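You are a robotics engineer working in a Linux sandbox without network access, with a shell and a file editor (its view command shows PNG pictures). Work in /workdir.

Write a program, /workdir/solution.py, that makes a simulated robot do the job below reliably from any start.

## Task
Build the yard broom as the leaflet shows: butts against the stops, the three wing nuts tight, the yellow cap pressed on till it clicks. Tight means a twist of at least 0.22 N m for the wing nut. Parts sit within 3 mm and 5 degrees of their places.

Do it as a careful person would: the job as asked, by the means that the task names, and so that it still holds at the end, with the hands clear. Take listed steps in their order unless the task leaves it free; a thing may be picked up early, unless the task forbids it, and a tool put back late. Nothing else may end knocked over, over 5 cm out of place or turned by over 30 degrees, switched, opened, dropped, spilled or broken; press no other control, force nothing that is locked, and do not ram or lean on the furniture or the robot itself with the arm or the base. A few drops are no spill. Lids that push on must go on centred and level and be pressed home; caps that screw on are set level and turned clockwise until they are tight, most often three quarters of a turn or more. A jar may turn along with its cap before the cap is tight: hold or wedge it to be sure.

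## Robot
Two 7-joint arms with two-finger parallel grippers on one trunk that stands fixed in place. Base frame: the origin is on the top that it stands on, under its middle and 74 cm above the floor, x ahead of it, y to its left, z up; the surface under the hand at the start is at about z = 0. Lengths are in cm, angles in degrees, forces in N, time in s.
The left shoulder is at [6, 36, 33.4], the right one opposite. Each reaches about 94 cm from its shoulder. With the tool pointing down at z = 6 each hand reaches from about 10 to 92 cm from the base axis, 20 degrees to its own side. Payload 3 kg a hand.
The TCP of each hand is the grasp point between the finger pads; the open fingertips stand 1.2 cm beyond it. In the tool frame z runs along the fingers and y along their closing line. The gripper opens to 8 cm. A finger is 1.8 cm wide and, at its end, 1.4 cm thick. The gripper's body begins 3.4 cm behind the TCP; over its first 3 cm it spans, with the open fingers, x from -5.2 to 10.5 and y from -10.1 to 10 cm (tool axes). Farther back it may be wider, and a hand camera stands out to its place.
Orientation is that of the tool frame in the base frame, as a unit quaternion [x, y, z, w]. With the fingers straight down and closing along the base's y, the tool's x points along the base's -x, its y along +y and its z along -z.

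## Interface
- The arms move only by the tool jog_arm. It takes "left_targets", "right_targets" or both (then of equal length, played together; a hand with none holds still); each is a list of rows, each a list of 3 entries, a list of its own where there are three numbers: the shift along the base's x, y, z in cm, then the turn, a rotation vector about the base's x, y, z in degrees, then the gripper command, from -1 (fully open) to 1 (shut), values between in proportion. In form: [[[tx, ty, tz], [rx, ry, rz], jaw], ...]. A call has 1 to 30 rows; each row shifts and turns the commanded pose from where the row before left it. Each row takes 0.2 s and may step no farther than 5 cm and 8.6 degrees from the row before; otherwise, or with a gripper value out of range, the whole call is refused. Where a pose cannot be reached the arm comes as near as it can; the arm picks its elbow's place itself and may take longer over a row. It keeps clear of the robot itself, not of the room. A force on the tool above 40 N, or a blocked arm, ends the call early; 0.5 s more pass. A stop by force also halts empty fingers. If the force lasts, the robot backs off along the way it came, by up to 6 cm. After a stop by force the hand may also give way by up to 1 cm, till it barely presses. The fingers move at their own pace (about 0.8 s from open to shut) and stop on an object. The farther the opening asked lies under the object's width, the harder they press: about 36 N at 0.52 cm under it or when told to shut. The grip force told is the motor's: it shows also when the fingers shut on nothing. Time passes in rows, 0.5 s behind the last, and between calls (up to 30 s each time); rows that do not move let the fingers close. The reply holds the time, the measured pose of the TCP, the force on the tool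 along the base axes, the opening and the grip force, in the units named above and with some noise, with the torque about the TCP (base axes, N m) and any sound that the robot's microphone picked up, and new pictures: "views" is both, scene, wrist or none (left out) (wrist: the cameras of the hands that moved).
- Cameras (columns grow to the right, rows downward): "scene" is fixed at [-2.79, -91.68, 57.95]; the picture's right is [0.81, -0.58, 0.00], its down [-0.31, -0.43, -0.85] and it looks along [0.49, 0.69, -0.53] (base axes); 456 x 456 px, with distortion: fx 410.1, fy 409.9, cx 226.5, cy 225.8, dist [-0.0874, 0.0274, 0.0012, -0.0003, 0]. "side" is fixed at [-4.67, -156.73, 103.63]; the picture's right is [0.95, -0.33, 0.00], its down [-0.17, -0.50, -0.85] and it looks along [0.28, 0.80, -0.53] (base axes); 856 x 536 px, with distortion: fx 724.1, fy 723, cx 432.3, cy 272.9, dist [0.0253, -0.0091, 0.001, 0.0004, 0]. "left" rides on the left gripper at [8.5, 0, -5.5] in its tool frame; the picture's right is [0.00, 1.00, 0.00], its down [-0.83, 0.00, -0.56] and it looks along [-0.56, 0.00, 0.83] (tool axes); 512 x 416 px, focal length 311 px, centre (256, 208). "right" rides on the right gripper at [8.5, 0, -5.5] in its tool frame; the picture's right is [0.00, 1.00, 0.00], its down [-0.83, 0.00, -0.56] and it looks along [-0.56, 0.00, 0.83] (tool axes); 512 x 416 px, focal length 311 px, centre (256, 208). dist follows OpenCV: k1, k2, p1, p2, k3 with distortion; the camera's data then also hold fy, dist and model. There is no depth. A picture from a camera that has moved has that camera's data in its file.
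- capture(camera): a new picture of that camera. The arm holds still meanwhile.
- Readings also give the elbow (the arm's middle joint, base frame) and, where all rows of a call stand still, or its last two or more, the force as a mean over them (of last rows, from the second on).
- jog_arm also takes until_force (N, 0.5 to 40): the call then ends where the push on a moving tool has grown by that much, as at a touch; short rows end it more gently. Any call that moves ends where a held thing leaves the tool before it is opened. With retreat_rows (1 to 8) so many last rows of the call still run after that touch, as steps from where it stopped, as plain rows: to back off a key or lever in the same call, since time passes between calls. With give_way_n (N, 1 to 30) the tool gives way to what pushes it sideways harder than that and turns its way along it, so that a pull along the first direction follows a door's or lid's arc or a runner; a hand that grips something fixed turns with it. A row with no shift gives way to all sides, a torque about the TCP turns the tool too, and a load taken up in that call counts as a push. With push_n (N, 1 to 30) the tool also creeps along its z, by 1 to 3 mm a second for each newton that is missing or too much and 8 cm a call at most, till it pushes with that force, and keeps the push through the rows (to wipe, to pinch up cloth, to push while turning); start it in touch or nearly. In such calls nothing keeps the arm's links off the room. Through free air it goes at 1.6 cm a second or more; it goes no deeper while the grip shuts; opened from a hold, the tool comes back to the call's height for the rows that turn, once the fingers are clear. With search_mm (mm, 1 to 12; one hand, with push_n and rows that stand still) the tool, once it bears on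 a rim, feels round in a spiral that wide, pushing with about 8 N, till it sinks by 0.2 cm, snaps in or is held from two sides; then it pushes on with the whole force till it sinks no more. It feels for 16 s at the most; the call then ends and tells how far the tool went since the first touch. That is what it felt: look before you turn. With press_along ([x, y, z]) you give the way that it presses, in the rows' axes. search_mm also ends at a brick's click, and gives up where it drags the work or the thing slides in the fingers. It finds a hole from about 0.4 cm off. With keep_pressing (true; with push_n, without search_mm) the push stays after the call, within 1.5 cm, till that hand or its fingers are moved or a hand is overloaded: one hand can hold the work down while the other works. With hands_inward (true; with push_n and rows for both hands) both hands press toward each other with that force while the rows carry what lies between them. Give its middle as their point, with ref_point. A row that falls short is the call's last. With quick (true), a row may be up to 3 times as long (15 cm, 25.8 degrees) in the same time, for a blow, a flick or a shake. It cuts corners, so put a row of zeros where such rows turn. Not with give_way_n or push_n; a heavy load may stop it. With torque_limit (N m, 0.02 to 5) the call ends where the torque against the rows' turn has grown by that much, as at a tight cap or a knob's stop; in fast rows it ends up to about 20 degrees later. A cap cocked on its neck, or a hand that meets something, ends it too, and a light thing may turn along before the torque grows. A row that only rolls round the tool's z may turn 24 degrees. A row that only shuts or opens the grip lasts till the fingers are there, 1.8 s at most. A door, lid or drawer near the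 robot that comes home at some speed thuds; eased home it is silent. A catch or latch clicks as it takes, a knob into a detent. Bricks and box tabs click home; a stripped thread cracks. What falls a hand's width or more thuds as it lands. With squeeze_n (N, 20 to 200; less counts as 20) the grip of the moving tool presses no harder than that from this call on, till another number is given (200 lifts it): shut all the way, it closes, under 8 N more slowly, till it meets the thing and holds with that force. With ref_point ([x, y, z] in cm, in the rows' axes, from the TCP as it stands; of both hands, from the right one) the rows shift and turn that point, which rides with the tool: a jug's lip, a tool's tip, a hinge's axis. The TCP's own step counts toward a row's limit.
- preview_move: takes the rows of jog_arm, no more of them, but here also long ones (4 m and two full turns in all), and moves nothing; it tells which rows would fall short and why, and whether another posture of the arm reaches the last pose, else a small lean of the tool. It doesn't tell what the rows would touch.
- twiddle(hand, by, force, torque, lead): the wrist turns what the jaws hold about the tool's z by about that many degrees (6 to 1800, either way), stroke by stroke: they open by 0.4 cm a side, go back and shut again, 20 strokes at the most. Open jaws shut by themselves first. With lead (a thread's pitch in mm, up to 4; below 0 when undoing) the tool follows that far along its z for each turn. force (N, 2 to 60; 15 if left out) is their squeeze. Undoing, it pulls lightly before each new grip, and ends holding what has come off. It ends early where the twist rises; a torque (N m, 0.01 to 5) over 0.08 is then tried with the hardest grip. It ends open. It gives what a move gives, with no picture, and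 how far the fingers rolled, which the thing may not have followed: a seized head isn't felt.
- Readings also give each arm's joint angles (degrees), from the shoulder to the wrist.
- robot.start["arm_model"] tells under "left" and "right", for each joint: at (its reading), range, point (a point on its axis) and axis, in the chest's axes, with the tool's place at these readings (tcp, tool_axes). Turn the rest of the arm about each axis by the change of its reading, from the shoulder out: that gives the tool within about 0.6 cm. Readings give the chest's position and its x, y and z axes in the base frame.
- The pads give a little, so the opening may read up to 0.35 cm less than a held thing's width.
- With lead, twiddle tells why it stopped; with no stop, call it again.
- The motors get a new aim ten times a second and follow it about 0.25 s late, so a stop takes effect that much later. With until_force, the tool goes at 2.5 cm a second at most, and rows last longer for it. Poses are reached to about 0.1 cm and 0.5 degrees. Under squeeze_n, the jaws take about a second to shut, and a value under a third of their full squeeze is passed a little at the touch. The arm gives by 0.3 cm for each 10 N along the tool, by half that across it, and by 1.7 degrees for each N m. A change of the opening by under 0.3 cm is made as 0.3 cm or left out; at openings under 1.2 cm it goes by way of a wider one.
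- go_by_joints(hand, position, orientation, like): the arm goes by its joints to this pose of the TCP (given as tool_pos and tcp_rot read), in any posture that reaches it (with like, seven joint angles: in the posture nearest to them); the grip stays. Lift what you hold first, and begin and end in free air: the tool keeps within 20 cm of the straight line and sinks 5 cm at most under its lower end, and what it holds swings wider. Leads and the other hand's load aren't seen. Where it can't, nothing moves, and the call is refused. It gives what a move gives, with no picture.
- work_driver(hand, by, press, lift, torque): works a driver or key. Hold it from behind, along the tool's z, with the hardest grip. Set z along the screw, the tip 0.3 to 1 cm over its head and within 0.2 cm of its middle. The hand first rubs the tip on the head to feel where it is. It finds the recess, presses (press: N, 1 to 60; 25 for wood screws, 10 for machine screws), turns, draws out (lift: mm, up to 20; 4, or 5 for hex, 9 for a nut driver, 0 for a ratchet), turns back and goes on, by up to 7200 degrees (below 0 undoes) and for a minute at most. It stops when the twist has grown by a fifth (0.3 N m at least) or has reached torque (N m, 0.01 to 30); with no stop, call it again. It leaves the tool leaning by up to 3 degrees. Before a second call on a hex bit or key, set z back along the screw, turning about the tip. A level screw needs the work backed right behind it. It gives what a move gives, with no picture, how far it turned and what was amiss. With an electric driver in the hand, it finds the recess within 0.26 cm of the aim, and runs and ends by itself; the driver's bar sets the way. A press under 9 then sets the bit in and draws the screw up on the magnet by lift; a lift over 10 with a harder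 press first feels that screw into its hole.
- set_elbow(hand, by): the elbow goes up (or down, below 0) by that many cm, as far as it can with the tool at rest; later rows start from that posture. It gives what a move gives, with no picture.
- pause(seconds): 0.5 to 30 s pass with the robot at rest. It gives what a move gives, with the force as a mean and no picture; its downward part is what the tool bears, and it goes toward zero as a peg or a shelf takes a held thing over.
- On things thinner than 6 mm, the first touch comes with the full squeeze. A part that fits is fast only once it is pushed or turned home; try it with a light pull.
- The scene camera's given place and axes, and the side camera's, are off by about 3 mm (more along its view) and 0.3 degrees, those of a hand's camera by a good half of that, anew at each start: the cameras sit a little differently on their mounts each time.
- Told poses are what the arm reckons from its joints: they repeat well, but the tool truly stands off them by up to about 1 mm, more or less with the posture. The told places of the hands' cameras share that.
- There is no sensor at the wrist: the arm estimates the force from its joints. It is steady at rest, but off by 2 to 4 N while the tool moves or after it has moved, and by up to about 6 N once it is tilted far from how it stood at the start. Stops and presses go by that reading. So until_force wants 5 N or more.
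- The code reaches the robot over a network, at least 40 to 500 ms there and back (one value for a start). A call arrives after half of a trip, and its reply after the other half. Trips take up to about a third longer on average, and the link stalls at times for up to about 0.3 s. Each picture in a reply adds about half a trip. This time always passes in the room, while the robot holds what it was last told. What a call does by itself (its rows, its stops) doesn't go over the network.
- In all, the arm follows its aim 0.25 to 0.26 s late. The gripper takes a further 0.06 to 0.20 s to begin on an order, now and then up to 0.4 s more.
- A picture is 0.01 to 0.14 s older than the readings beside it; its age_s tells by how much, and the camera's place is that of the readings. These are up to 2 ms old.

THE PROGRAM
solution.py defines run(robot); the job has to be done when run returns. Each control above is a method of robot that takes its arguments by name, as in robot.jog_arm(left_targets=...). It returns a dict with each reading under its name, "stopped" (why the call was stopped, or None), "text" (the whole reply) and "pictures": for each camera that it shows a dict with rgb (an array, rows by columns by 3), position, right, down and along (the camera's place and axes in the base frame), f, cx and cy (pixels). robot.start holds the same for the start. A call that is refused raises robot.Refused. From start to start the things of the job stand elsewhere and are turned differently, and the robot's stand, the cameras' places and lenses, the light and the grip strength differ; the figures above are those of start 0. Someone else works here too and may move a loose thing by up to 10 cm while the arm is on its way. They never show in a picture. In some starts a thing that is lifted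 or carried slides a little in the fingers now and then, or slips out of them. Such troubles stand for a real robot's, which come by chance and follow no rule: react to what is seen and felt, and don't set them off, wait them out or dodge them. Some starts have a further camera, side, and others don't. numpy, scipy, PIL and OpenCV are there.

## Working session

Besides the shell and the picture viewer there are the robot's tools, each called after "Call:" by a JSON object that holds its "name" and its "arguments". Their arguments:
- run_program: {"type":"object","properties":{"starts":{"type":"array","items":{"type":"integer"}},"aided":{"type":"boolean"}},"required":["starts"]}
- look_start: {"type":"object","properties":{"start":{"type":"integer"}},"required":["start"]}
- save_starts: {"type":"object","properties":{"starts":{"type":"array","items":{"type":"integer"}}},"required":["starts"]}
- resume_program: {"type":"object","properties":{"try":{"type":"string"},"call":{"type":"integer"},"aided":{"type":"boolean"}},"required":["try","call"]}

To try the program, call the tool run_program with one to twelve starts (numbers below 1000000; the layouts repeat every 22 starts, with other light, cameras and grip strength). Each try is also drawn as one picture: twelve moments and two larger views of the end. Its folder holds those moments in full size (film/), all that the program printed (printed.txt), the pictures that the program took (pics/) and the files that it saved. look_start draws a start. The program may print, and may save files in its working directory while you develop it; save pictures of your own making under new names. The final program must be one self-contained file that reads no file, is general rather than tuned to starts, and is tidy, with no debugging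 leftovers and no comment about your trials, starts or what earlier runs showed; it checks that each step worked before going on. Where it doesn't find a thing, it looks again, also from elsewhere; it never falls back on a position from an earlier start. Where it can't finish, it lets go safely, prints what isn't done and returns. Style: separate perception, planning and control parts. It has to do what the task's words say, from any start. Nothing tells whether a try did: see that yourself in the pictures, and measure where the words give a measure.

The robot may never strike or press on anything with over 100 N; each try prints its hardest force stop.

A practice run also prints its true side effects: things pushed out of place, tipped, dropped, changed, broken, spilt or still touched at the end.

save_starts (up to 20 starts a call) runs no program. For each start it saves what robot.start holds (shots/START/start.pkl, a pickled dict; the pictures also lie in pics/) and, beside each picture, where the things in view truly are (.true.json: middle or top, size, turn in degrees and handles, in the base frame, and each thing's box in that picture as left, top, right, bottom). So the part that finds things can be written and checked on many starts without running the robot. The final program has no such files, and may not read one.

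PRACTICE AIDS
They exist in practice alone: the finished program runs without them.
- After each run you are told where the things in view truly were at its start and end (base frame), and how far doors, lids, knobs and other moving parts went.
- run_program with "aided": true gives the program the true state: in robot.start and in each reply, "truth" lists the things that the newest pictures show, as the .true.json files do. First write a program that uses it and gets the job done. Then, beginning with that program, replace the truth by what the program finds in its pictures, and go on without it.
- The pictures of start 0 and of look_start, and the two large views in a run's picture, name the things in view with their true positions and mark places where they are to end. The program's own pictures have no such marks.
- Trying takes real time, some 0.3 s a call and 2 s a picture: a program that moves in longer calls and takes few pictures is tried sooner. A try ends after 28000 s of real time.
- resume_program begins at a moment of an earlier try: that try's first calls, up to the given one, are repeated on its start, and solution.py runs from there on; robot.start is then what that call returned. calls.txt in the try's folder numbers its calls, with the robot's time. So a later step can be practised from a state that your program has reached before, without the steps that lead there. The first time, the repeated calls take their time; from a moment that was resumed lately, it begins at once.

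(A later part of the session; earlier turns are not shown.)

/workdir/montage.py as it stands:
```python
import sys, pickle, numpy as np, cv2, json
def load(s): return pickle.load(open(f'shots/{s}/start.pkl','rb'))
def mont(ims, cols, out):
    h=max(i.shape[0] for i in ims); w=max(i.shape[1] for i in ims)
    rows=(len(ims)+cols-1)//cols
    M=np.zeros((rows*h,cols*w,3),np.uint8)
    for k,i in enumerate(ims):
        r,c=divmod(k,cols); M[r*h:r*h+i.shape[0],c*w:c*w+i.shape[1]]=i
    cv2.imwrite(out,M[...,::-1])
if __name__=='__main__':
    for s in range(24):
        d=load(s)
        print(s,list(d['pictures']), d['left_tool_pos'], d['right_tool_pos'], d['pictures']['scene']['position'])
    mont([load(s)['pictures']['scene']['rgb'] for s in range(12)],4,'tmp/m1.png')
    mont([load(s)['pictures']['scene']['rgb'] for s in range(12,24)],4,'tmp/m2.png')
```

View /workdir/tmp/m1.png

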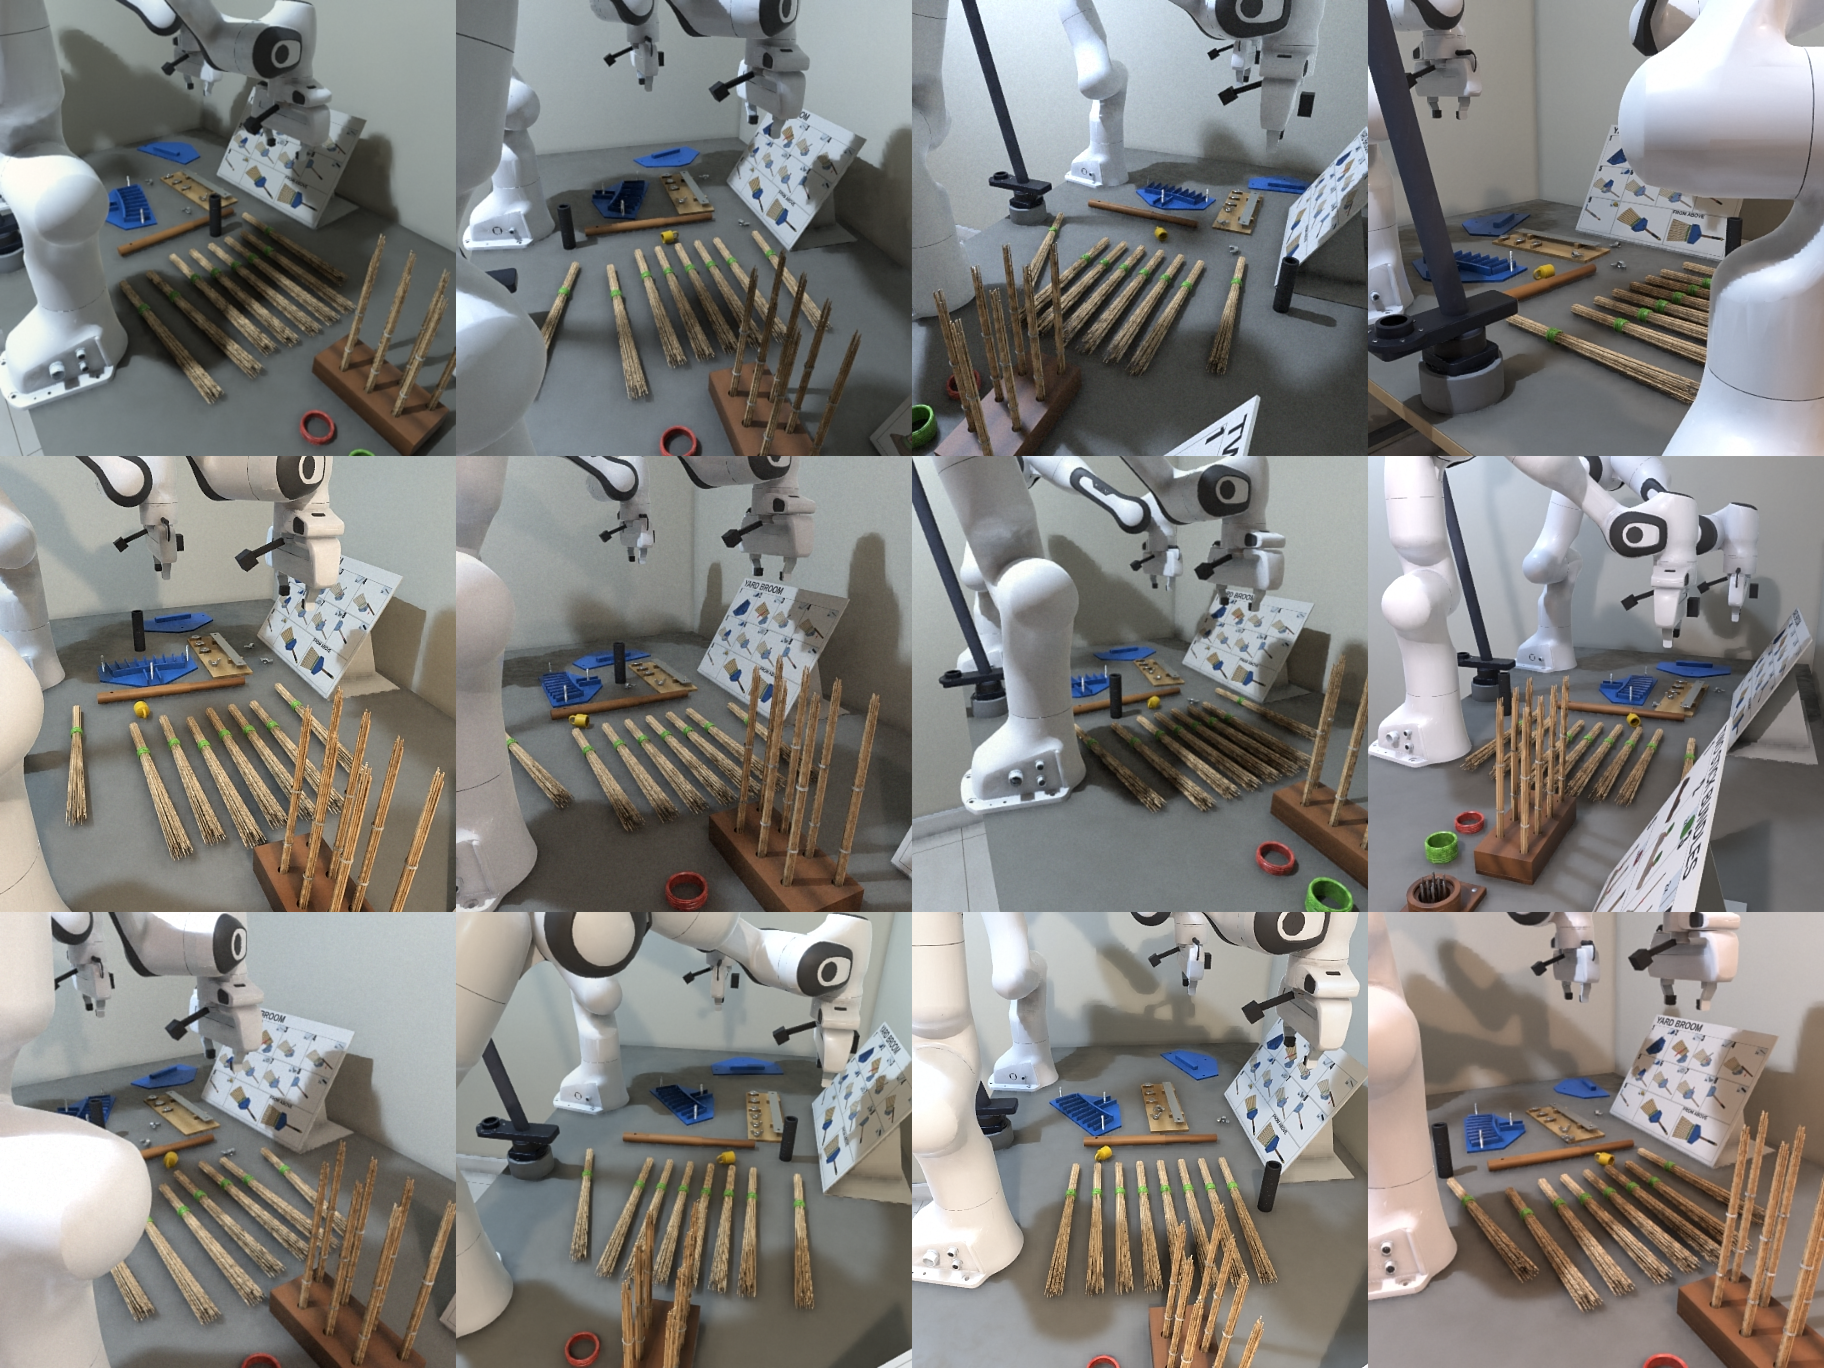

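```bash
cd /workdir; cat > truths.py <<'E'
import json,glob,sys
def things(s):
    T={}
    for f in glob.glob(f'shots/{s}/pics/*.true.json'):
        for t in json.load(open(f))['things']:
            T[(t['name'],tuple(t['centre']))]=t
    return T
if __name__=='__main__':
    rows={}
    for s in range(24):
        for (n,c),t in sorted(things(s).items()):
            rows.setdefault(n,{}).setdefault(s,[]).append((c,t['yaw'],t['tilt']))
            rows[n]['meta']=(t['size'],t['foot_top_z'],[k for k in t if k not in('name','centre','size','yaw','tilt','foot_top_z','box')])
    for n,r in rows.items():
        print('==',n,r.pop('meta'))
        for s,v in r.items():
            print('  ',s,' '.join(f'({c[0]},{c[1]},{c[2]} y{y:.0f} t{t})' for c,y,t in v))
E
python3 truths.py
```

```text
== broom bundle ([3.0, 3.0, 35.0], [-0.6, 3.0], [])
   0 (18.3,-41.6,1.2 y-89 t89) (25.6,-41.7,1.2 y-86 t89) (31.6,-39.5,1.2 y-90 t89) (36.2,-40.4,1.2 y-90 t89) (41.2,-41.0,1.2 y-90 t89) (46.0,-41.0,1.2 y-90 t89) (50.8,-41.0,1.2 y-90 t89) (56.5,-34.4,1.2 y-90 t89)
   1 (12.4,-1.6,1.2 y-107 t89) (24.5,-5.4,1.2 y-91 t89) (31.6,-1.0,1.2 y-90 t89) (36.4,-1.0,1.2 y-90 t89) (41.2,-1.0,1.2 y-90 t89) (46.0,-1.0,1.2 y-90 t89) (50.8,-1.0,1.2 y-90 t89) (60.0,-0.6,1.2 y-94 t89)
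   2 (15.1,-12.5,1.2 y-68 t89) (26.8,-21.0,1.2 y-90 t89) (31.6,-21.0,1.2 y-90 t89) (36.4,-21.0,1.2 y-90 t89) (41.2,-21.0,1.2 y-90 t89) (46.0,-21.0,1.2 y-90 t89) (50.7,-21.6,1.2 y-91 t89) (60.5,-16.3,1.2 y-85 t89)
   3 (16.8,-5.7,1.2 y-91 t89) (25.8,-10.7,1.2 y-92 t89) (31.6,-11.0,1.2 y-90 t89) (36.4,-11.0,1.2 y-90 t89) (41.2,-11.0,1.2 y-90 t89) (46.0,-11.0,1.2 y-90 t89) (50.8,-11.0,1.2 y-90 t89) (56.6,-11.6,1.2 y-94 t89)
   4 (14.6,-1.4,1.2 y-92 t89) (26.2,-12.0,1.2 y-88 t89) (31.6,-11.0,1.2 y-90 t89) (36.5,-13.2,1.2 y-90 t89) (41.2,-11.0,1.2 y-90 t89) (46.0,-11.0,1.2 y-90 t89) (50.8,-11.0,1.2 y-90 t89) (58.7,-5.0,1.2 y-91 t89)
   5 (14.4,-11.8,1.2 y-76 t89) (25.9,-21.0,1.2 y-88 t89) (31.6,-21.0,1.2 y-90 t89) (36.4,-21.0,1.2 y-90 t89) (41.2,-21.0,1.2 y-90 t89) (46.0,-21.0,1.2 y-90 t89) (50.8,-21.0,1.2 y-90 t89) (59.3,-21.8,1.2 y-96 t89)
   6 (17.5,-38.0,1.2 y-85 t89) (25.5,-41.5,1.2 y-87 t89) (31.6,-41.0,1.2 y-90 t89) (36.4,-41.0,1.2 y-90 t89) (41.2,-41.0,1.2 y-90 t89) (46.0,-41.0,1.2 y-90 t89) (50.8,-41.0,1.2 y-90 t89) (60.8,-34.1,1.2 y-88 t89)
   7 (18.4,-27.1,1.2 y-92 t89) (24.3,-29.0,1.2 y-88 t89) (31.6,-31.0,1.2 y-90 t89) (36.4,-31.0,1.2 y-90 t89) (41.2,-31.0,1.2 y-90 t89) (46.0,-31.0,1.2 y-90 t89) (50.8,-31.0,1.2 y-90 t89) (60.1,-34.1,1.2 y-85 t89)
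   8 (12.0,-2.8,1.2 y-99 t89) (19.3,-8.9,1.2 y-90 t89) (27.4,-14.1,1.2 y-92 t89) (34.5,-14.8,1.2 y-92 t89) (39.7,-11.8,1.2 y-90 t89) (46.0,-11.0,1.2 y-90 t89) (50.8,-12.1,1.2 y-90 t89) (58.3,-12.9,1.2 y-99 t89)
   9 (16.5,-9.1,1.2 y-73 t89) (26.8,-11.0,1.2 y-90 t89) (31.6,-11.0,1.2 y-90 t89) (36.4,-11.0,1.2 y-90 t89) (41.2,-11.0,1.2 y-90 t89) (46.0,-11.0,1.2 y-90 t89) (50.8,-11.0,1.2 y-90 t89) (60.3,-11.8,1.2 y-91 t89)
   10 (21.0,-30.9,1.2 y-93 t89) (26.8,-31.0,1.2 y-90 t89) (31.6,-31.0,1.2 y-90 t89) (36.4,-31.0,1.2 y-90 t89) (41.2,-31.0,1.2 y-90 t89) (46.0,-31.0,1.2 y-90 t89) (50.8,-31.0,1.2 y-90 t89) (55.6,-31.0,1.2 y-90 t89)
   11 (18.3,-32.7,1.2 y-83 t89) (25.4,-41.6,1.2 y-90 t89) (31.2,-40.9,1.2 y-92 t89) (36.4,-41.0,1.2 y-90 t89) (41.2,-41.0,1.2 y-90 t89) (46.0,-41.0,1.2 y-90 t89) (50.8,-41.0,1.2 y-90 t89) (58.1,-36.3,1.2 y-85 t89)
   12 (19.3,-45.0,1.2 y-96 t89) (26.4,-42.3,1.2 y-90 t89) (31.6,-41.0,1.2 y-90 t89) (36.4,-41.0,1.2 y-90 t89) (41.3,-38.0,1.2 y-90 t89) (46.0,-41.0,1.2 y-90 t89) (50.8,-41.0,1.2 y-90 t89) (59.6,-35.8,1.2 y-90 t89)
   13 (16.8,-7.8,1.2 y-90 t89) (25.8,-5.1,1.2 y-91 t89) (31.2,-12.7,1.2 y-90 t89) (36.4,-11.0,1.2 y-90 t89) (41.2,-11.0,1.2 y-90 t89) (46.0,-11.0,1.2 y-90 t89) (50.8,-11.0,1.2 y-90 t89) (60.5,-7.3,1.2 y-90 t89)
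   14 (12.9,-1.3,1.2 y-91 t89) (22.4,-6.4,1.2 y-95 t89) (30.9,-15.8,1.2 y-93 t89) (36.4,-11.0,1.2 y-90 t89) (41.2,-11.0,1.2 y-90 t89) (46.0,-11.0,1.2 y-90 t89) (50.8,-11.0,1.2 y-90 t89) (61.4,-8.3,1.2 y-87 t89)
   15 (17.8,-33.5,1.2 y-81 t89) (26.2,-30.7,1.2 y-92 t89) (31.6,-31.0,1.2 y-90 t89) (36.4,-31.0,1.2 y-90 t89) (41.5,-29.2,1.2 y-90 t89) (46.0,-31.0,1.2 y-90 t89) (50.8,-31.0,1.2 y-90 t89) (58.9,-27.3,1.2 y-87 t89)
   16 (12.1,0.2,1.2 y-86 t89) (21.7,-1.7,1.2 y-87 t89) (29.6,-1.5,1.2 y-84 t89) (36.4,-1.0,1.2 y-90 t89) (41.2,-1.0,1.2 y-90 t89) (46.0,-1.0,1.2 y-90 t89) (50.8,-1.0,1.2 y-90 t89) (59.3,4.7,1.2 y-85 t89)
   17 (13.6,-7.1,1.2 y-81 t89) (25.5,-3.2,1.2 y-92 t89) (31.6,-11.0,1.2 y-90 t89) (36.4,-11.0,1.2 y-90 t89) (41.2,-9.6,1.2 y-90 t89) (46.1,-12.3,1.2 y-89 t89) (50.8,-11.0,1.2 y-90 t89) (58.3,-10.1,1.2 y-92 t89)
   18 (11.8,7.4,1.2 y-75 t89) (21.8,-0.6,1.2 y-90 t89) (30.9,0.4,1.2 y-93 t89) (36.5,0.2,1.2 y-90 t89) (41.2,-1.0,1.2 y-90 t89) (46.0,-1.0,1.2 y-90 t89) (50.8,-1.0,1.2 y-90 t89) (60.4,1.9,1.2 y-87 t89)
   19 (13.9,-10.5,1.2 y-72 t89) (25.5,-9.9,1.2 y-89 t89) (31.6,-11.7,1.2 y-91 t89) (36.4,-11.0,1.2 y-90 t89) (41.0,-13.2,1.2 y-90 t89) (46.0,-11.0,1.2 y-90 t89) (50.8,-11.0,1.2 y-90 t89) (60.5,-7.8,1.2 y-93 t89)
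   20 (16.0,-0.2,1.2 y-84 t89) (24.5,-3.1,1.2 y-90 t89) (31.0,-1.9,1.2 y-87 t89) (36.4,-1.0,1.2 y-90 t89) (41.2,-1.0,1.2 y-90 t89) (46.0,-1.0,1.2 y-90 t89) (50.8,-1.0,1.2 y-90 t89) (58.1,1.9,1.2 y-84 t89)
   21 (13.7,-3.5,1.2 y-96 t89) (20.7,-8.4,1.2 y-89 t89) (29.7,-15.3,1.2 y-85 t89) (36.4,-11.0,1.2 y-90 t89) (41.2,-11.0,1.2 y-90 t89) (46.0,-11.0,1.2 y-90 t89) (50.8,-11.0,1.2 y-90 t89) (58.7,-4.2,1.2 y-88 t89)
   22 (18.3,-41.6,1.2 y-89 t89) (25.6,-41.7,1.2 y-86 t89) (31.6,-39.5,1.2 y-90 t89) (36.2,-40.4,1.2 y-90 t89) (41.2,-41.0,1.2 y-90 t89) (46.0,-41.0,1.2 y-90 t89) (50.8,-41.0,1.2 y-90 t89) (56.5,-34.4,1.2 y-90 t89)
   23 (12.4,-1.6,1.2 y-107 t89) (24.5,-5.4,1.2 y-91 t89) (31.6,-1.0,1.2 y-90 t89) (36.4,-1.0,1.2 y-90 t89) (41.2,-1.0,1.2 y-90 t89) (46.0,-1.0,1.2 y-90 t89) (50.8,-1.0,1.2 y-90 t89) (60.0,-0.6,1.2 y-94 t89)
== broom handle ([2.4, 2.4, 33.0], [0.0, 2.4], [])
   0 (38.5,-13.5,1.2 y-180 t90)
   1 (37.0,28.1,1.2 y179 t90)
   2 (28.5,13.3,1.2 y179 t90)
   3 (27.1,18.2,1.2 y180 t90)
   4 (36.3,17.9,1.2 y177 t90)
   5 (38.5,6.5,1.2 y-180 t90)
   6 (33.6,-12.3,1.2 y-179 t90)
   7 (38.5,-3.5,1.2 y-180 t90)
   8 (37.6,16.3,1.2 y178 t90)
   9 (34.4,15.9,1.2 y-177 t90)
   10 (39.8,-4.3,1.2 y179 t90)
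   11 (40.7,-13.4,1.2 y176 t90)
   12 (28.0,-11.7,1.2 y-175 t90)
   13 (35.1,16.6,1.2 y-177 t90)
   14 (38.1,17.8,1.2 y-179 t90)
   15 (29.6,-2.3,1.2 y176 t90)
   16 (39.0,25.8,1.2 y178 t90)
   17 (40.2,18.0,1.2 y-178 t90)
   18 (38.5,26.5,1.2 y-180 t90)
   19 (28.0,19.5,1.2 y-170 t90)
   20 (37.6,26.9,1.2 y-176 t90)
   21 (38.5,16.5,1.2 y-180 t90)
   22 (38.5,-13.5,1.2 y-180 t90)
   23 (37.0,28.1,1.2 y179 t90)
== broom head cover ([14.8, 24.0, 2.2], [0.0, 2.2], [])
   0 (64.5,36.4,1.1 y19 t0)
   1 (55.1,74.4,1.1 y-68 t0)
   2 (62.8,56.3,1.1 y98 t0)
   3 (55.3,66.3,1.1 y121 t0)
   4 (47.8,63.7,1.1 y-82 t0)
   5 (46.5,49.2,1.1 y105 t0)
   6 (54.7,32.1,1.1 y-89 t0)
   7 (51.2,42.5,1.1 y-87 t0)
   8 (65.3,62.6,1.1 y-67 t0)
   9 (46.2,69.1,1.1 y101 t0)
   10 (60.0,44.3,1.1 y24 t0)
   11 (66.3,37.5,1.1 y172 t0)
   12 (33.8,35.4,1.1 y94 t0)
   13 (51.0,64.7,1.1 y68 t0)
   14 (53.9,64.6,1.1 y40 t0)
   15 (49.5,48.7,1.1 y63 t0)
   16 (55.2,77.0,1.1 y-109 t0)
   17 (61.7,66.6,1.1 y29 t0)
   18 (54.7,72.7,1.1 y-88 t0)
   19 (50.1,64.4,1.1 y179 t0)
   20 (46.8,75.9,1.1 y162 t0)
   21 (59.6,66.5,1.1 y4 t0)
   22 (64.5,36.4,1.1 y19 t0)
   23 (55.1,74.4,1.1 y-68 t0)
== clamp bar ([2.6, 23.6, 0.3], [2.0, 2.3], [])
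   0 (57.2,4.3,2.2 y3 t0)
   1 (53.9,45.3,2.2 y-1 t0)
   2 (55.8,28.2,2.2 y2 t0)
   3 (52.8,38.0,2.2 y8 t0)
   4 (54.7,35.4,2.2 y-1 t0)
   5 (57.2,23.1,2.2 y0 t0)
   6 (56.7,7.6,2.2 y-12 t0)
   7 (55.0,13.4,2.2 y-3 t0)
   8 (57.2,35.0,2.2 y1 t0)
   9 (56.0,33.9,2.2 y4 t0)
   10 (47.6,13.9,2.2 y1 t0)
   11 (51.5,7.6,2.2 y4 t0)
   12 (55.9,4.5,2.2 y0 t0)
   13 (57.7,37.2,2.2 y9 t0)
   14 (55.9,34.5,2.2 y0 t0)
   15 (58.4,14.8,2.2 y-3 t0)
   16 (55.9,44.5,2.2 y0 t0)
   17 (58.3,37.0,2.2 y9 t0)
   18 (52.0,45.8,2.2 y1 t0)
   19 (55.9,34.5,2.2 y0 t0)
   20 (55.0,46.1,2.2 y-2 t0)
   21 (57.5,36.0,2.2 y-5 t0)
   22 (57.2,4.3,2.2 y3 t0)
   23 (53.9,45.3,2.2 y-1 t0)
== grooved broom shell ([14.8, 24.0, 4.8], [0.0, 4.8], [])
   0 (31.6,7.3,2.4 y165 t0)
   1 (31.4,47.1,2.4 y158 t0)
   2 (31.6,27.9,2.4 y-100 t0)
   3 (26.3,39.4,2.4 y-166 t0)
   4 (33.0,30.1,2.4 y-90 t0)
   5 (30.6,25.3,2.4 y1 t0)
   6 (25.6,5.3,2.4 y-89 t0)
   7 (35.0,16.7,2.4 y-179 t0)
   8 (31.3,48.6,2.4 y153 t0)
   9 (31.0,38.9,2.4 y38 t0)
   10 (25.0,13.2,2.4 y35 t0)
   11 (31.4,9.6,2.4 y-10 t0)
   12 (31.5,6.5,2.4 y-19 t0)
   13 (24.4,34.8,2.4 y174 t0)
   14 (33.2,33.5,2.4 y-86 t0)
   15 (24.9,13.5,2.4 y-75 t0)
   16 (32.3,43.1,2.4 y-54 t0)
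   17 (35.6,53.8,2.4 y-173 t0)
   18 (27.5,39.9,2.4 y-107 t0)
   19 (31.0,40.8,2.4 y-103 t0)
   20 (33.2,44.7,2.4 y-154 t0)
   21 (37.8,54.3,2.4 y9 t0)
   22 (31.6,7.3,2.4 y165 t0)
   23 (31.4,47.1,2.4 y158 t0)
== handle grip ([2.9, 2.9, 11.0], [0.0, 11.0], [])
   0 (45.6,-19.1,5.5 y-115 t0)
   1 (16.5,24.3,5.5 y-122 t0)
   2 (69.3,-12.2,5.5 y17 t0)
   3 (63.1,-1.9,5.5 y-137 t0)
   4 (33.2,46.7,5.5 y71 t0)
   5 (43.4,24.6,5.5 y-104 t0)
   6 (27.8,-18.2,5.5 y-27 t0)
   7 (10.5,-11.5,5.5 y-150 t0)
   8 (30.7,29.9,5.5 y-8 t0)
   9 (58.3,13.7,5.5 y-69 t0)
   10 (61.0,-29.3,5.5 y21 t0)
   11 (15.8,-10.4,5.5 y-12 t0)
   13 (37.0,36.1,5.5 y148 t0)
   14 (45.8,12.3,5.5 y-97 t0)
   15 (44.9,-7.7,5.5 y-89 t0)
   16 (34.3,20.2,5.5 y-121 t0)
   17 (32.6,24.9,5.5 y19 t0)
   18 (24.0,20.9,5.5 y96 t0)
   19 (11.2,11.7,5.5 y39 t0)
   20 (58.5,23.3,5.5 y-97 t0)
   21 (27.9,33.1,5.5 y-175 t0)
   22 (45.6,-19.1,5.5 y-115 t0)
   23 (16.5,24.3,5.5 y-122 t0)
== washer ([2.0, 2.0, 0.2], [1.7, 1.9], [])
   0 (51.0,15.5,1.8 y93 t0) (51.3,10.5,1.8 y93 t0) (51.6,5.5,1.8 y93 t0)
   1 (48.4,47.0,1.8 y89 t0) (48.5,52.0,1.8 y89 t0) (48.6,57.0,1.8 y89 t0)
   2 (49.8,39.6,1.8 y92 t0) (50.0,34.6,1.8 y92 t0) (50.1,29.6,1.8 y92 t0)
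   3 (45.7,48.6,1.8 y98 t0) (46.4,43.7,1.8 y98 t0) (47.0,38.7,1.8 y98 t0)
   4 (49.1,37.0,1.8 y89 t0) (49.1,42.0,1.8 y89 t0) (49.2,47.0,1.8 y89 t0)
   5 (51.5,29.5,1.8 y90 t0) (51.5,34.5,1.8 y90 t0) (51.6,24.5,1.8 y90 t0)
   6 (51.6,10.3,1.8 y78 t0) (52.6,15.1,1.8 y78 t0) (53.7,20.0,1.8 y78 t0)
   8 (51.4,46.5,1.8 y91 t0) (51.5,41.5,1.8 y91 t0) (51.6,36.5,1.8 y91 t0)
   9 (49.7,45.0,1.8 y94 t0) (50.0,40.0,1.8 y94 t0) (50.3,35.0,1.8 y94 t0)
   10 (41.7,25.2,1.8 y91 t0) (41.8,20.2,1.8 y91 t0) (41.9,15.2,1.8 y91 t0)
   11 (45.2,18.7,1.8 y94 t0) (45.5,13.7,1.8 y94 t0) (45.8,8.8,1.8 y94 t0)
   12 (50.3,6.0,1.8 y90 t0) (50.3,11.0,1.8 y90 t0) (50.3,16.0,1.8 y90 t0)
   13 (50.4,47.7,1.8 y99 t0) (51.2,42.8,1.8 y99 t0) (51.9,37.8,1.8 y99 t0)
   14 (50.3,36.0,1.8 y90 t0) (50.3,41.0,1.8 y90 t0) (50.3,46.0,1.8 y90 t0)
   15 (52.9,16.6,1.8 y87 t0) (53.1,21.5,1.8 y87 t0) (53.3,26.5,1.8 y87 t0)
   16 (50.3,46.0,1.8 y90 t0) (50.3,51.0,1.8 y90 t0) (50.3,56.0,1.8 y90 t0)
   17 (51.1,47.6,1.8 y99 t0) (51.8,42.6,1.8 y99 t0) (52.6,37.7,1.8 y99 t0)
   18 (46.2,57.2,1.8 y91 t0) (46.3,52.2,1.8 y91 t0) (46.4,47.2,1.8 y91 t0)
   19 (50.3,36.0,1.8 y90 t0) (50.3,41.0,1.8 y90 t0) (50.3,46.0,1.8 y90 t0)
   20 (49.5,47.8,1.8 y88 t0) (49.6,52.8,1.8 y88 t0) (49.8,57.8,1.8 y88 t0)
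   21 (52.1,38.0,1.8 y85 t0) (52.5,43.0,1.8 y85 t0) (53.0,47.9,1.8 y85 t0)
   22 (51.0,15.5,1.8 y93 t0) (51.3,10.5,1.8 y93 t0) (51.6,5.5,1.8 y93 t0)
   23 (48.4,47.0,1.8 y89 t0) (48.5,52.0,1.8 y89 t0) (48.6,57.0,1.8 y89 t0)
== hanging cap ([2.8, 2.8, 4.3], [0.0, 4.3], [])
   7 (43.0,-8.7,1.4 y-58 t89)
   12 (30.7,-19.2,2.2 y81 t0)
== wing nut ([3.5, 1.4, 1.9], [0.0, 1.4], [])
   7 (49.2,10.7,1.8 y-3 t0) (61.1,22.3,0.7 y23 t90)
```

```bash
cd /workdir; cat > solution.py <<'E'
import numpy as np, cv2, pickle
from scipy.spatial.transform import Rotation as Rot
DOWN=Rot.from_quat([0,1,0,0])
def run(robot):
    st={h:(np.array(robot.start[h+'_tool_pos']),Rot.from_quat(robot.start[h+'_tcp_rot'])) for h in('left','right')}
    def go(h,p,R,jaw=-1):
        p0,R0=st[h]; p=np.array(p,float)
        d=p-p0; rv=np.degrees((R*R0.inv()).as_rotvec())
        n=int(max(1,np.ceil(np.linalg.norm(d)/4.5),np.ceil(np.linalg.norm(rv)/8)))
        r=robot.jog_arm(**{h+'_targets':[[list(d/n),list(rv/n),jaw]]*n})
        st[h]=(p,R)
        print(h,p,r[h+'_tool_pos'],r['stopped'],r['clock'])
        return r
    def shot(h,name):
        r=robot.capture(camera=h)
        P=r['pictures'][h]
        cv2.imwrite(name+'.png',P['rgb'][...,::-1])
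        return r
    R=Rot.from_euler('y',-20,degrees=True)*DOWN
    r=shot('left','x')
    print(r['text']); print(r.keys())
    go('right',[50,-50,30],DOWN)
    k=0
    for z,x in((30,68),(21,64),(13,59)):
        for y in (-2,-20):
            go('left',[x,y,z],R); shot('left',f'leaf{k}'); k+=1
    go('left',[45,10,30],DOWN)
    for p in ([40,10,30],[28,10,25],[20,10,25],[45,10,15],[45,-10,25],[30,-10,25],[25,5,12],[55,35,20],[45,25,20]):
        go('left',p,DOWN); shot('left',f'v{k}'); k+=1
E
```

```text
(no output)
```

Call:
{"name": "run_program", "arguments": {"starts": [0], "aided": true}}

```text
start 0: the program ran to its end; ended at 32 s after 33 calls; force stops 0; side effects: none; picture: runs/003_start0/film.png
truly, at the start (base frame, cm): grooved broom shell middle [31.6, 7.3, 2.4], turned 165.0 degrees; broom bundle middle [18.3, -41.6, 1.2], turned -89.0 degrees; broom bundle middle [25.6, -41.7, 1.2], turned -86.0 degrees; broom bundle middle [31.6, -39.5, 1.2], turned -90.0 degrees; broom bundle middle [36.2, -40.4, 1.2], turned -90.0 degrees; broom bundle middle [41.2, -41.0, 1.2], turned -90.0 degrees; broom bundle middle [46.0, -41.0, 1.2], turned -90.0 degrees; broom bundle middle [50.8, -41.0, 1.2], turned -90.0 degrees; broom bundle middle [56.5, -34.4, 1.2], turned -90.0 degrees; broom handle middle [38.5, -13.5, 1.2], turned -180.0 degrees; handle grip middle [45.6, -19.1, 5.5], turned -115.0 degrees; clamp bar middle [57.2, 4.3, 2.2], turned 3.0 degrees; broom head cover middle [64.5, 36.4, 1.1], turned 19.0 degrees; washer middle [51.0, 15.5, 1.8], turned 93.0 degrees; washer middle [51.3, 10.5, 1.8], turned 93.0 degrees; washer middle [51.6, 5.5, 1.8], turned 93.0 degrees
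truly, at the end (base frame, cm): grooved broom shell middle [31.6, 7.3, 2.4], turned 165.0 degrees; broom bundle middle [18.3, -41.6, 1.2], turned -89.0 degrees; broom bundle middle [25.6, -41.7, 1.2], turned -86.0 degrees; broom bundle middle [31.6, -39.5, 1.2], turned -90.0 degrees; broom bundle middle [36.2, -40.4, 1.2], turned -90.0 degrees; broom bundle middle [41.2, -41.0, 1.2], turned -90.0 degrees; broom bundle middle [46.0, -41.0, 1.2], turned -90.0 degrees; broom bundle middle [50.8, -41.0, 1.2], turned -90.0 degrees; broom bundle middle [56.5, -34.4, 1.2], turned -90.0 degrees; broom handle middle [38.5, -13.5, 1.2], turned -180.0 degrees; handle grip middle [45.6, -19.1, 5.5], turned -115.0 degrees; clamp bar middle [57.2, 4.3, 2.2], turned 3.0 degrees; broom head cover middle [64.5, 36.4, 1.1], turned 19.0 degrees; washer middle [51.0, 15.5, 1.8], turned 93.0 degrees; washer middle [51.3, 10.5, 1.8], turned 93.0 degrees; washer middle [51.6, 5.5, 1.8], turned 93.0 degrees
taken
dict_keys(['stopped', 'text', 'taken', 'truth', 'pictures'])
right [ 50. -50.  30.] [50.06, -49.93, 30.07] None 2.4
left [68. -2. 30.] [67.95, -2.05, 30.01] None 3.9
left [ 68. -20.  30.] [67.94, -20.04, 30.03] None 5.4
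left [64. -2. 21.] [63.98, -2.03, 21.01] None 7.9
left [ 64. -20.  21.] [64.09, -19.92, 21.11] None 10.1
left [59. -2. 13.] [58.98, -2.04, 12.94] None 12.5
left [ 59. -20.  13.] [58.9, -20.07, 12.98] None 13.9
left [45. 10. 30.] [44.93, 9.87, 29.99] None 16.4
left [40. 10. 30.] [39.89, 9.92, 30.03] None 17.3
left [28. 10. 25.] [27.94, 9.98, 24.98] None 18.6
left [20. 10. 25.] [20.01, 9.89, 24.98] None 19.6
left [45. 10. 15.] [44.87, 9.93, 15.0] None 22.2
left [ 45. -10.  25.] [44.9, -10.05, 25.07] None 24.0
left [ 30. -10.  25.] [29.91, -10.05, 25.05] None 25.4
left [25.  5. 12.] [24.94, 4.93, 12.02] None 27.2
left [55. 35. 20.] [54.93, 35.0, 20.02] None 29.9
left [45. 25. 20.] [45.04, 24.99, 20.01] None 32.0
```

```bash
cd /workdir; ls -R runs | head -80; cat runs/003_start0/calls.txt | head; python3 -c "
from montage import *
import glob
d='runs/003_start0/'
f=glob.glob(d+'**/leaf0.png',recursive=True); print(f)
import os
d=os.path.dirname(f[0])
mont([cv2.resize(cv2.imread(f'{d}/leaf{k}.png')[::-1,::-1,::-1],None,fx=1.5,fy=1.5,interpolation=cv2.INTER_CUBIC) for k in range(6)],2,'tmp/m1.png')
mont([cv2.imread(f'{d}/v{k}.png')[:,:,::-1] for k in range(6,15)],3,'tmp/m2.png')
"
```

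```text
runs:
003_start0

runs/003_start0:
calls.txt
film
film.png
leaf0.png
leaf1.png
leaf2.png
leaf3.png
leaf4.png
leaf5.png
pics
printed.txt
solution.py
v10.png
v11.png
v12.png
v13.png
v14.png
v6.png
v7.png
v8.png
v9.png
x.png

runs/003_start0/film:
00_0s.png
01_5s.png
02_5s.png
03_12s.png
04_12s.png
05_19s.png
06_19s.png
07_24s.png
08_24s.png
09_30s.png
10_30s.png
11_32s.png

runs/003_start0/pics:
000_left.json
000_left.png
000_right.json
000_right.png
000_scene.json
000_scene.png
000_side.json
000_side.png
001_left.json
001_left.png
004_left.json
004_left.png
007_left.json
007_left.png
009_left.json
009_left.png
011_left.json
011_left.png
014_left.json
014_left.png
016_left.json
016_left.png
019_left.json
019_left.png
022_left.json
022_left.png
024_left.json
024_left.png
026_left.json
026_left.png
029_left.json
029_left.png
031_left.json
031_left.png
033_left.json
033_left.png
036_left.json
036_left.png
1 0.1 s capture
2 2.4 s jog_arm
3 3.9 s jog_arm
4 3.9 s capture
5 5.4 s jog_arm
6 5.4 s capture
7 7.9 s jog_arm
8 8.0 s capture
9 10.1 s jog_arm
10 10.1 s capture
['runs/003_start0/leaf0.png']
```

View /workdir/tmp/m1.png

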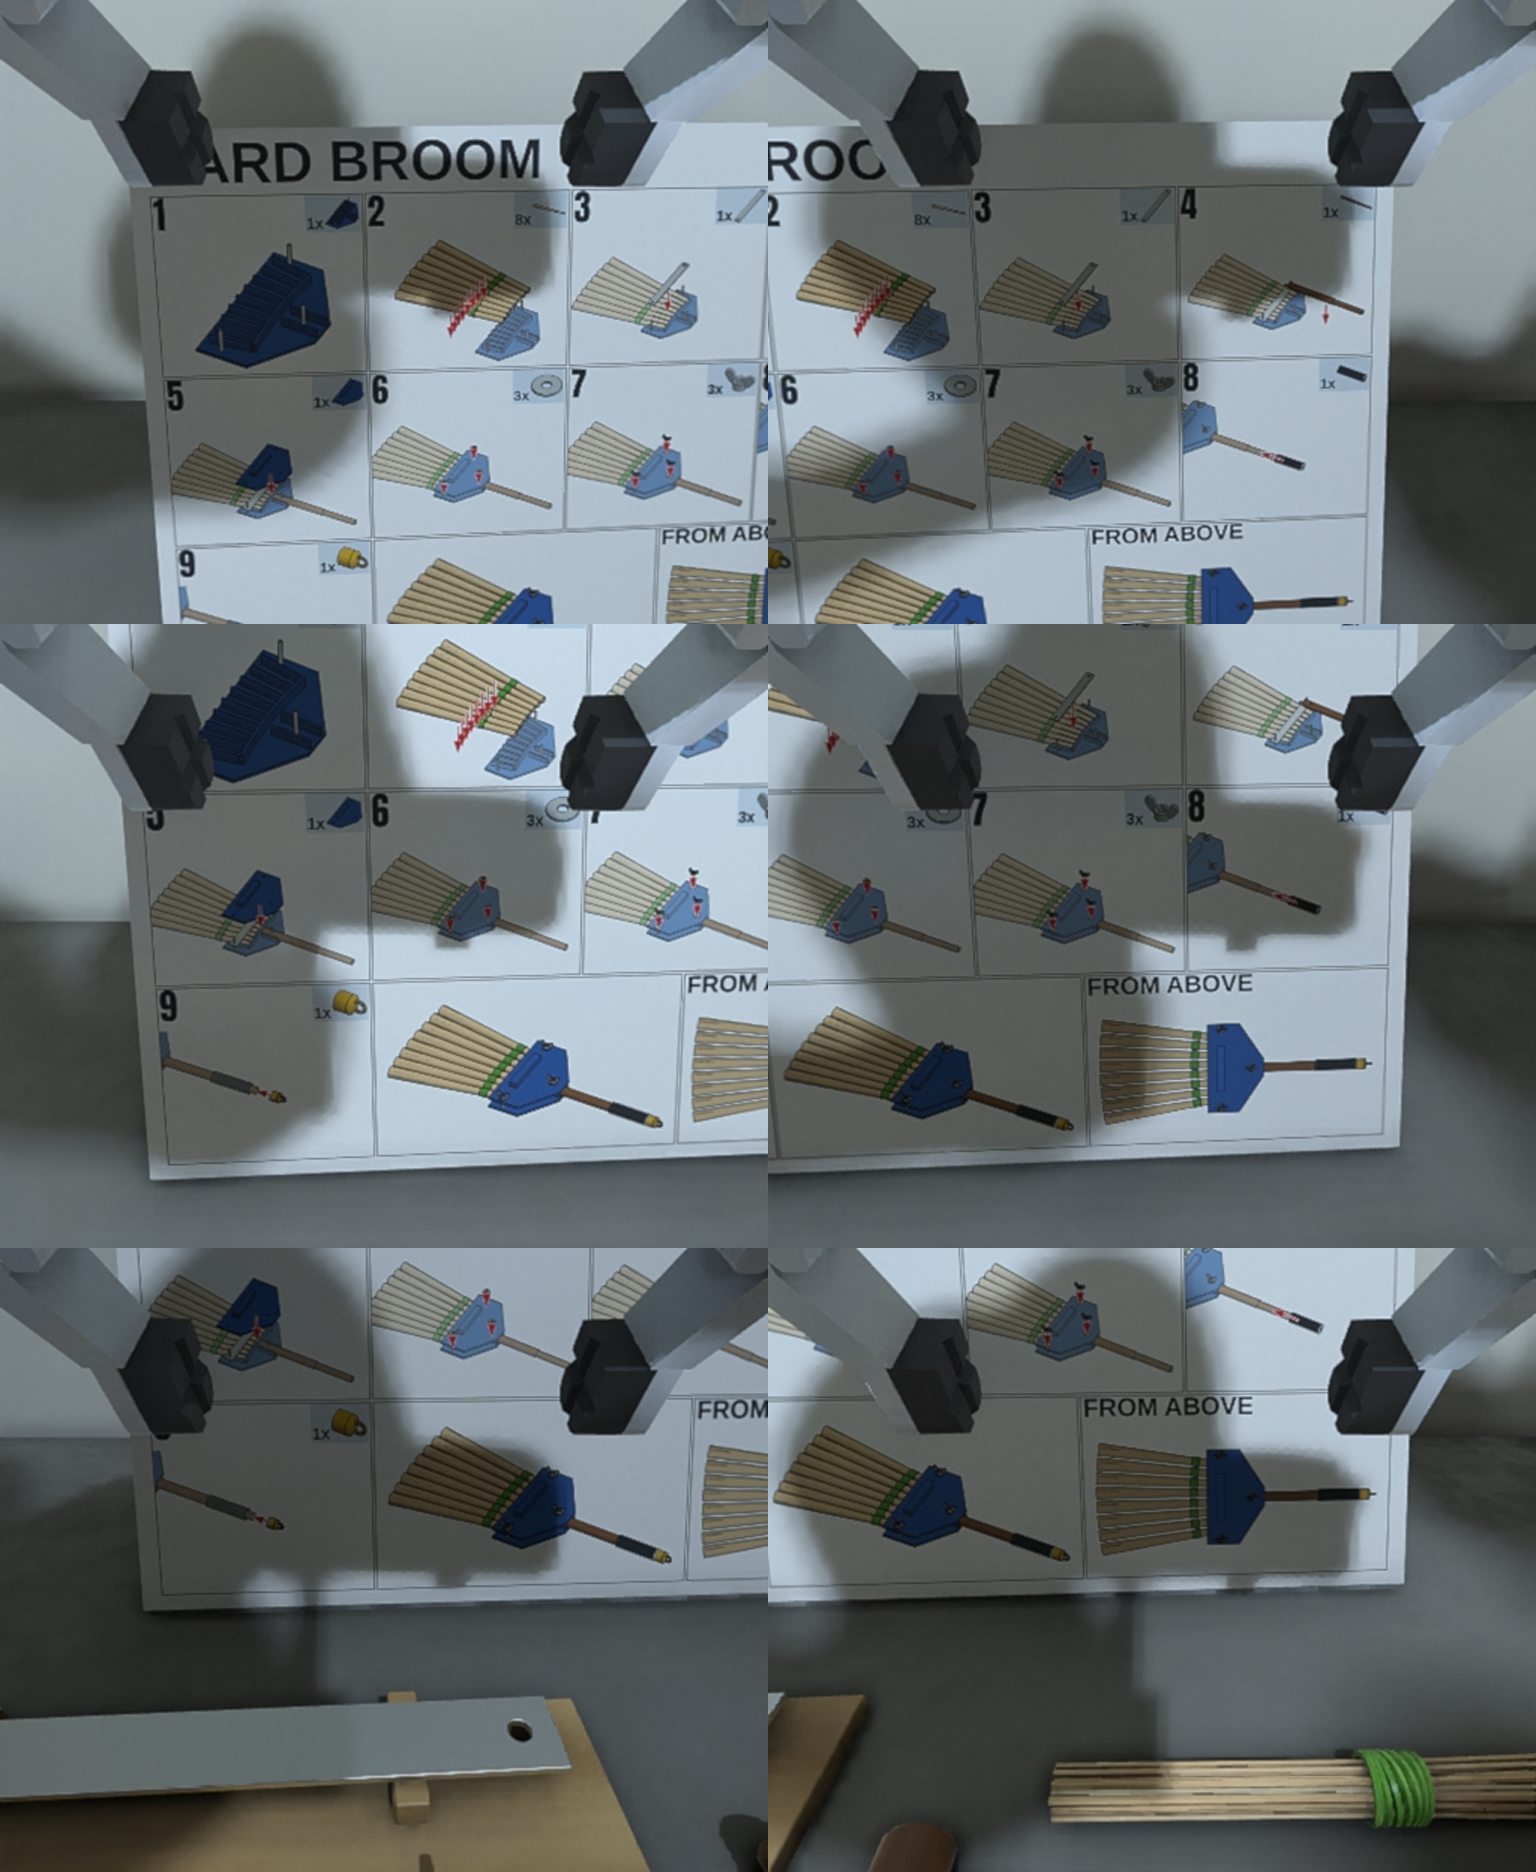

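View /workdir/tmp/m2.png

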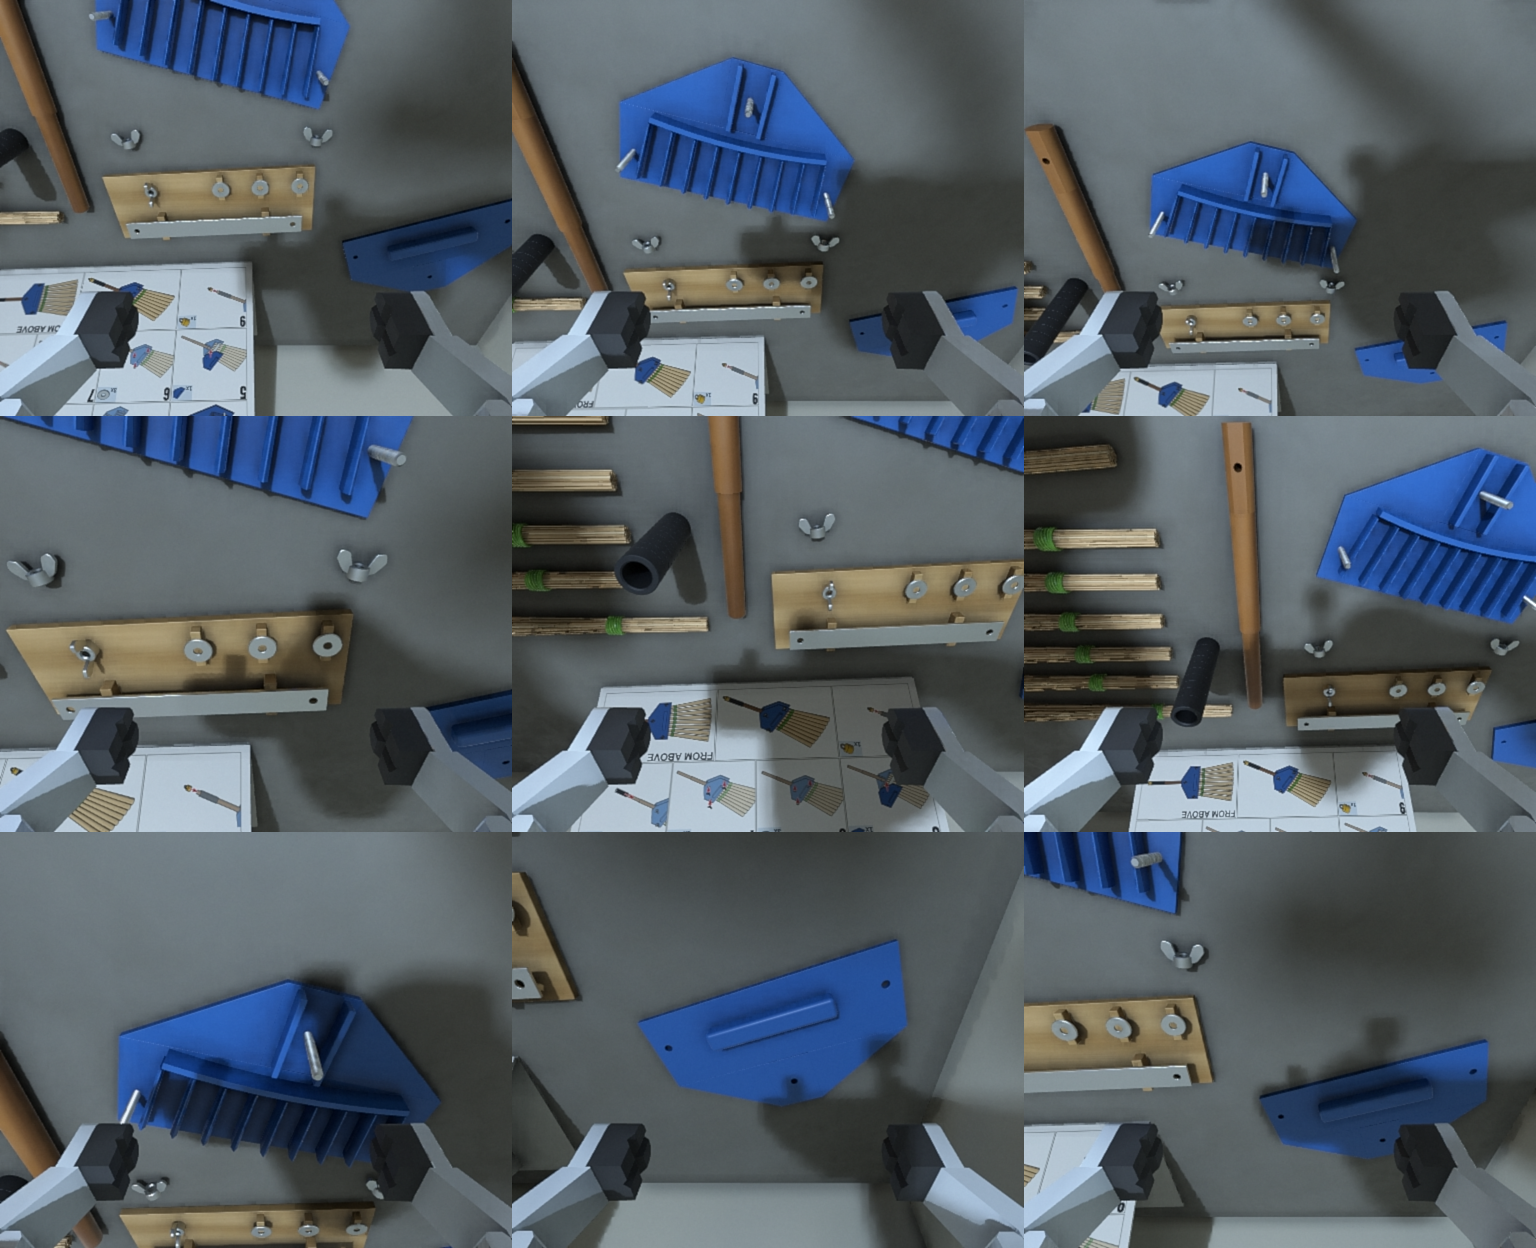

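```bash
cd /workdir; python3 -c "
from montage import *
ims=[]
for s in (0,10,12,13,16,21):
    im=load(s)['pictures']['side']['rgb']; ims.append(im)
mont(ims,2,'tmp/m1.png')
"
```

```text
(no output)
```

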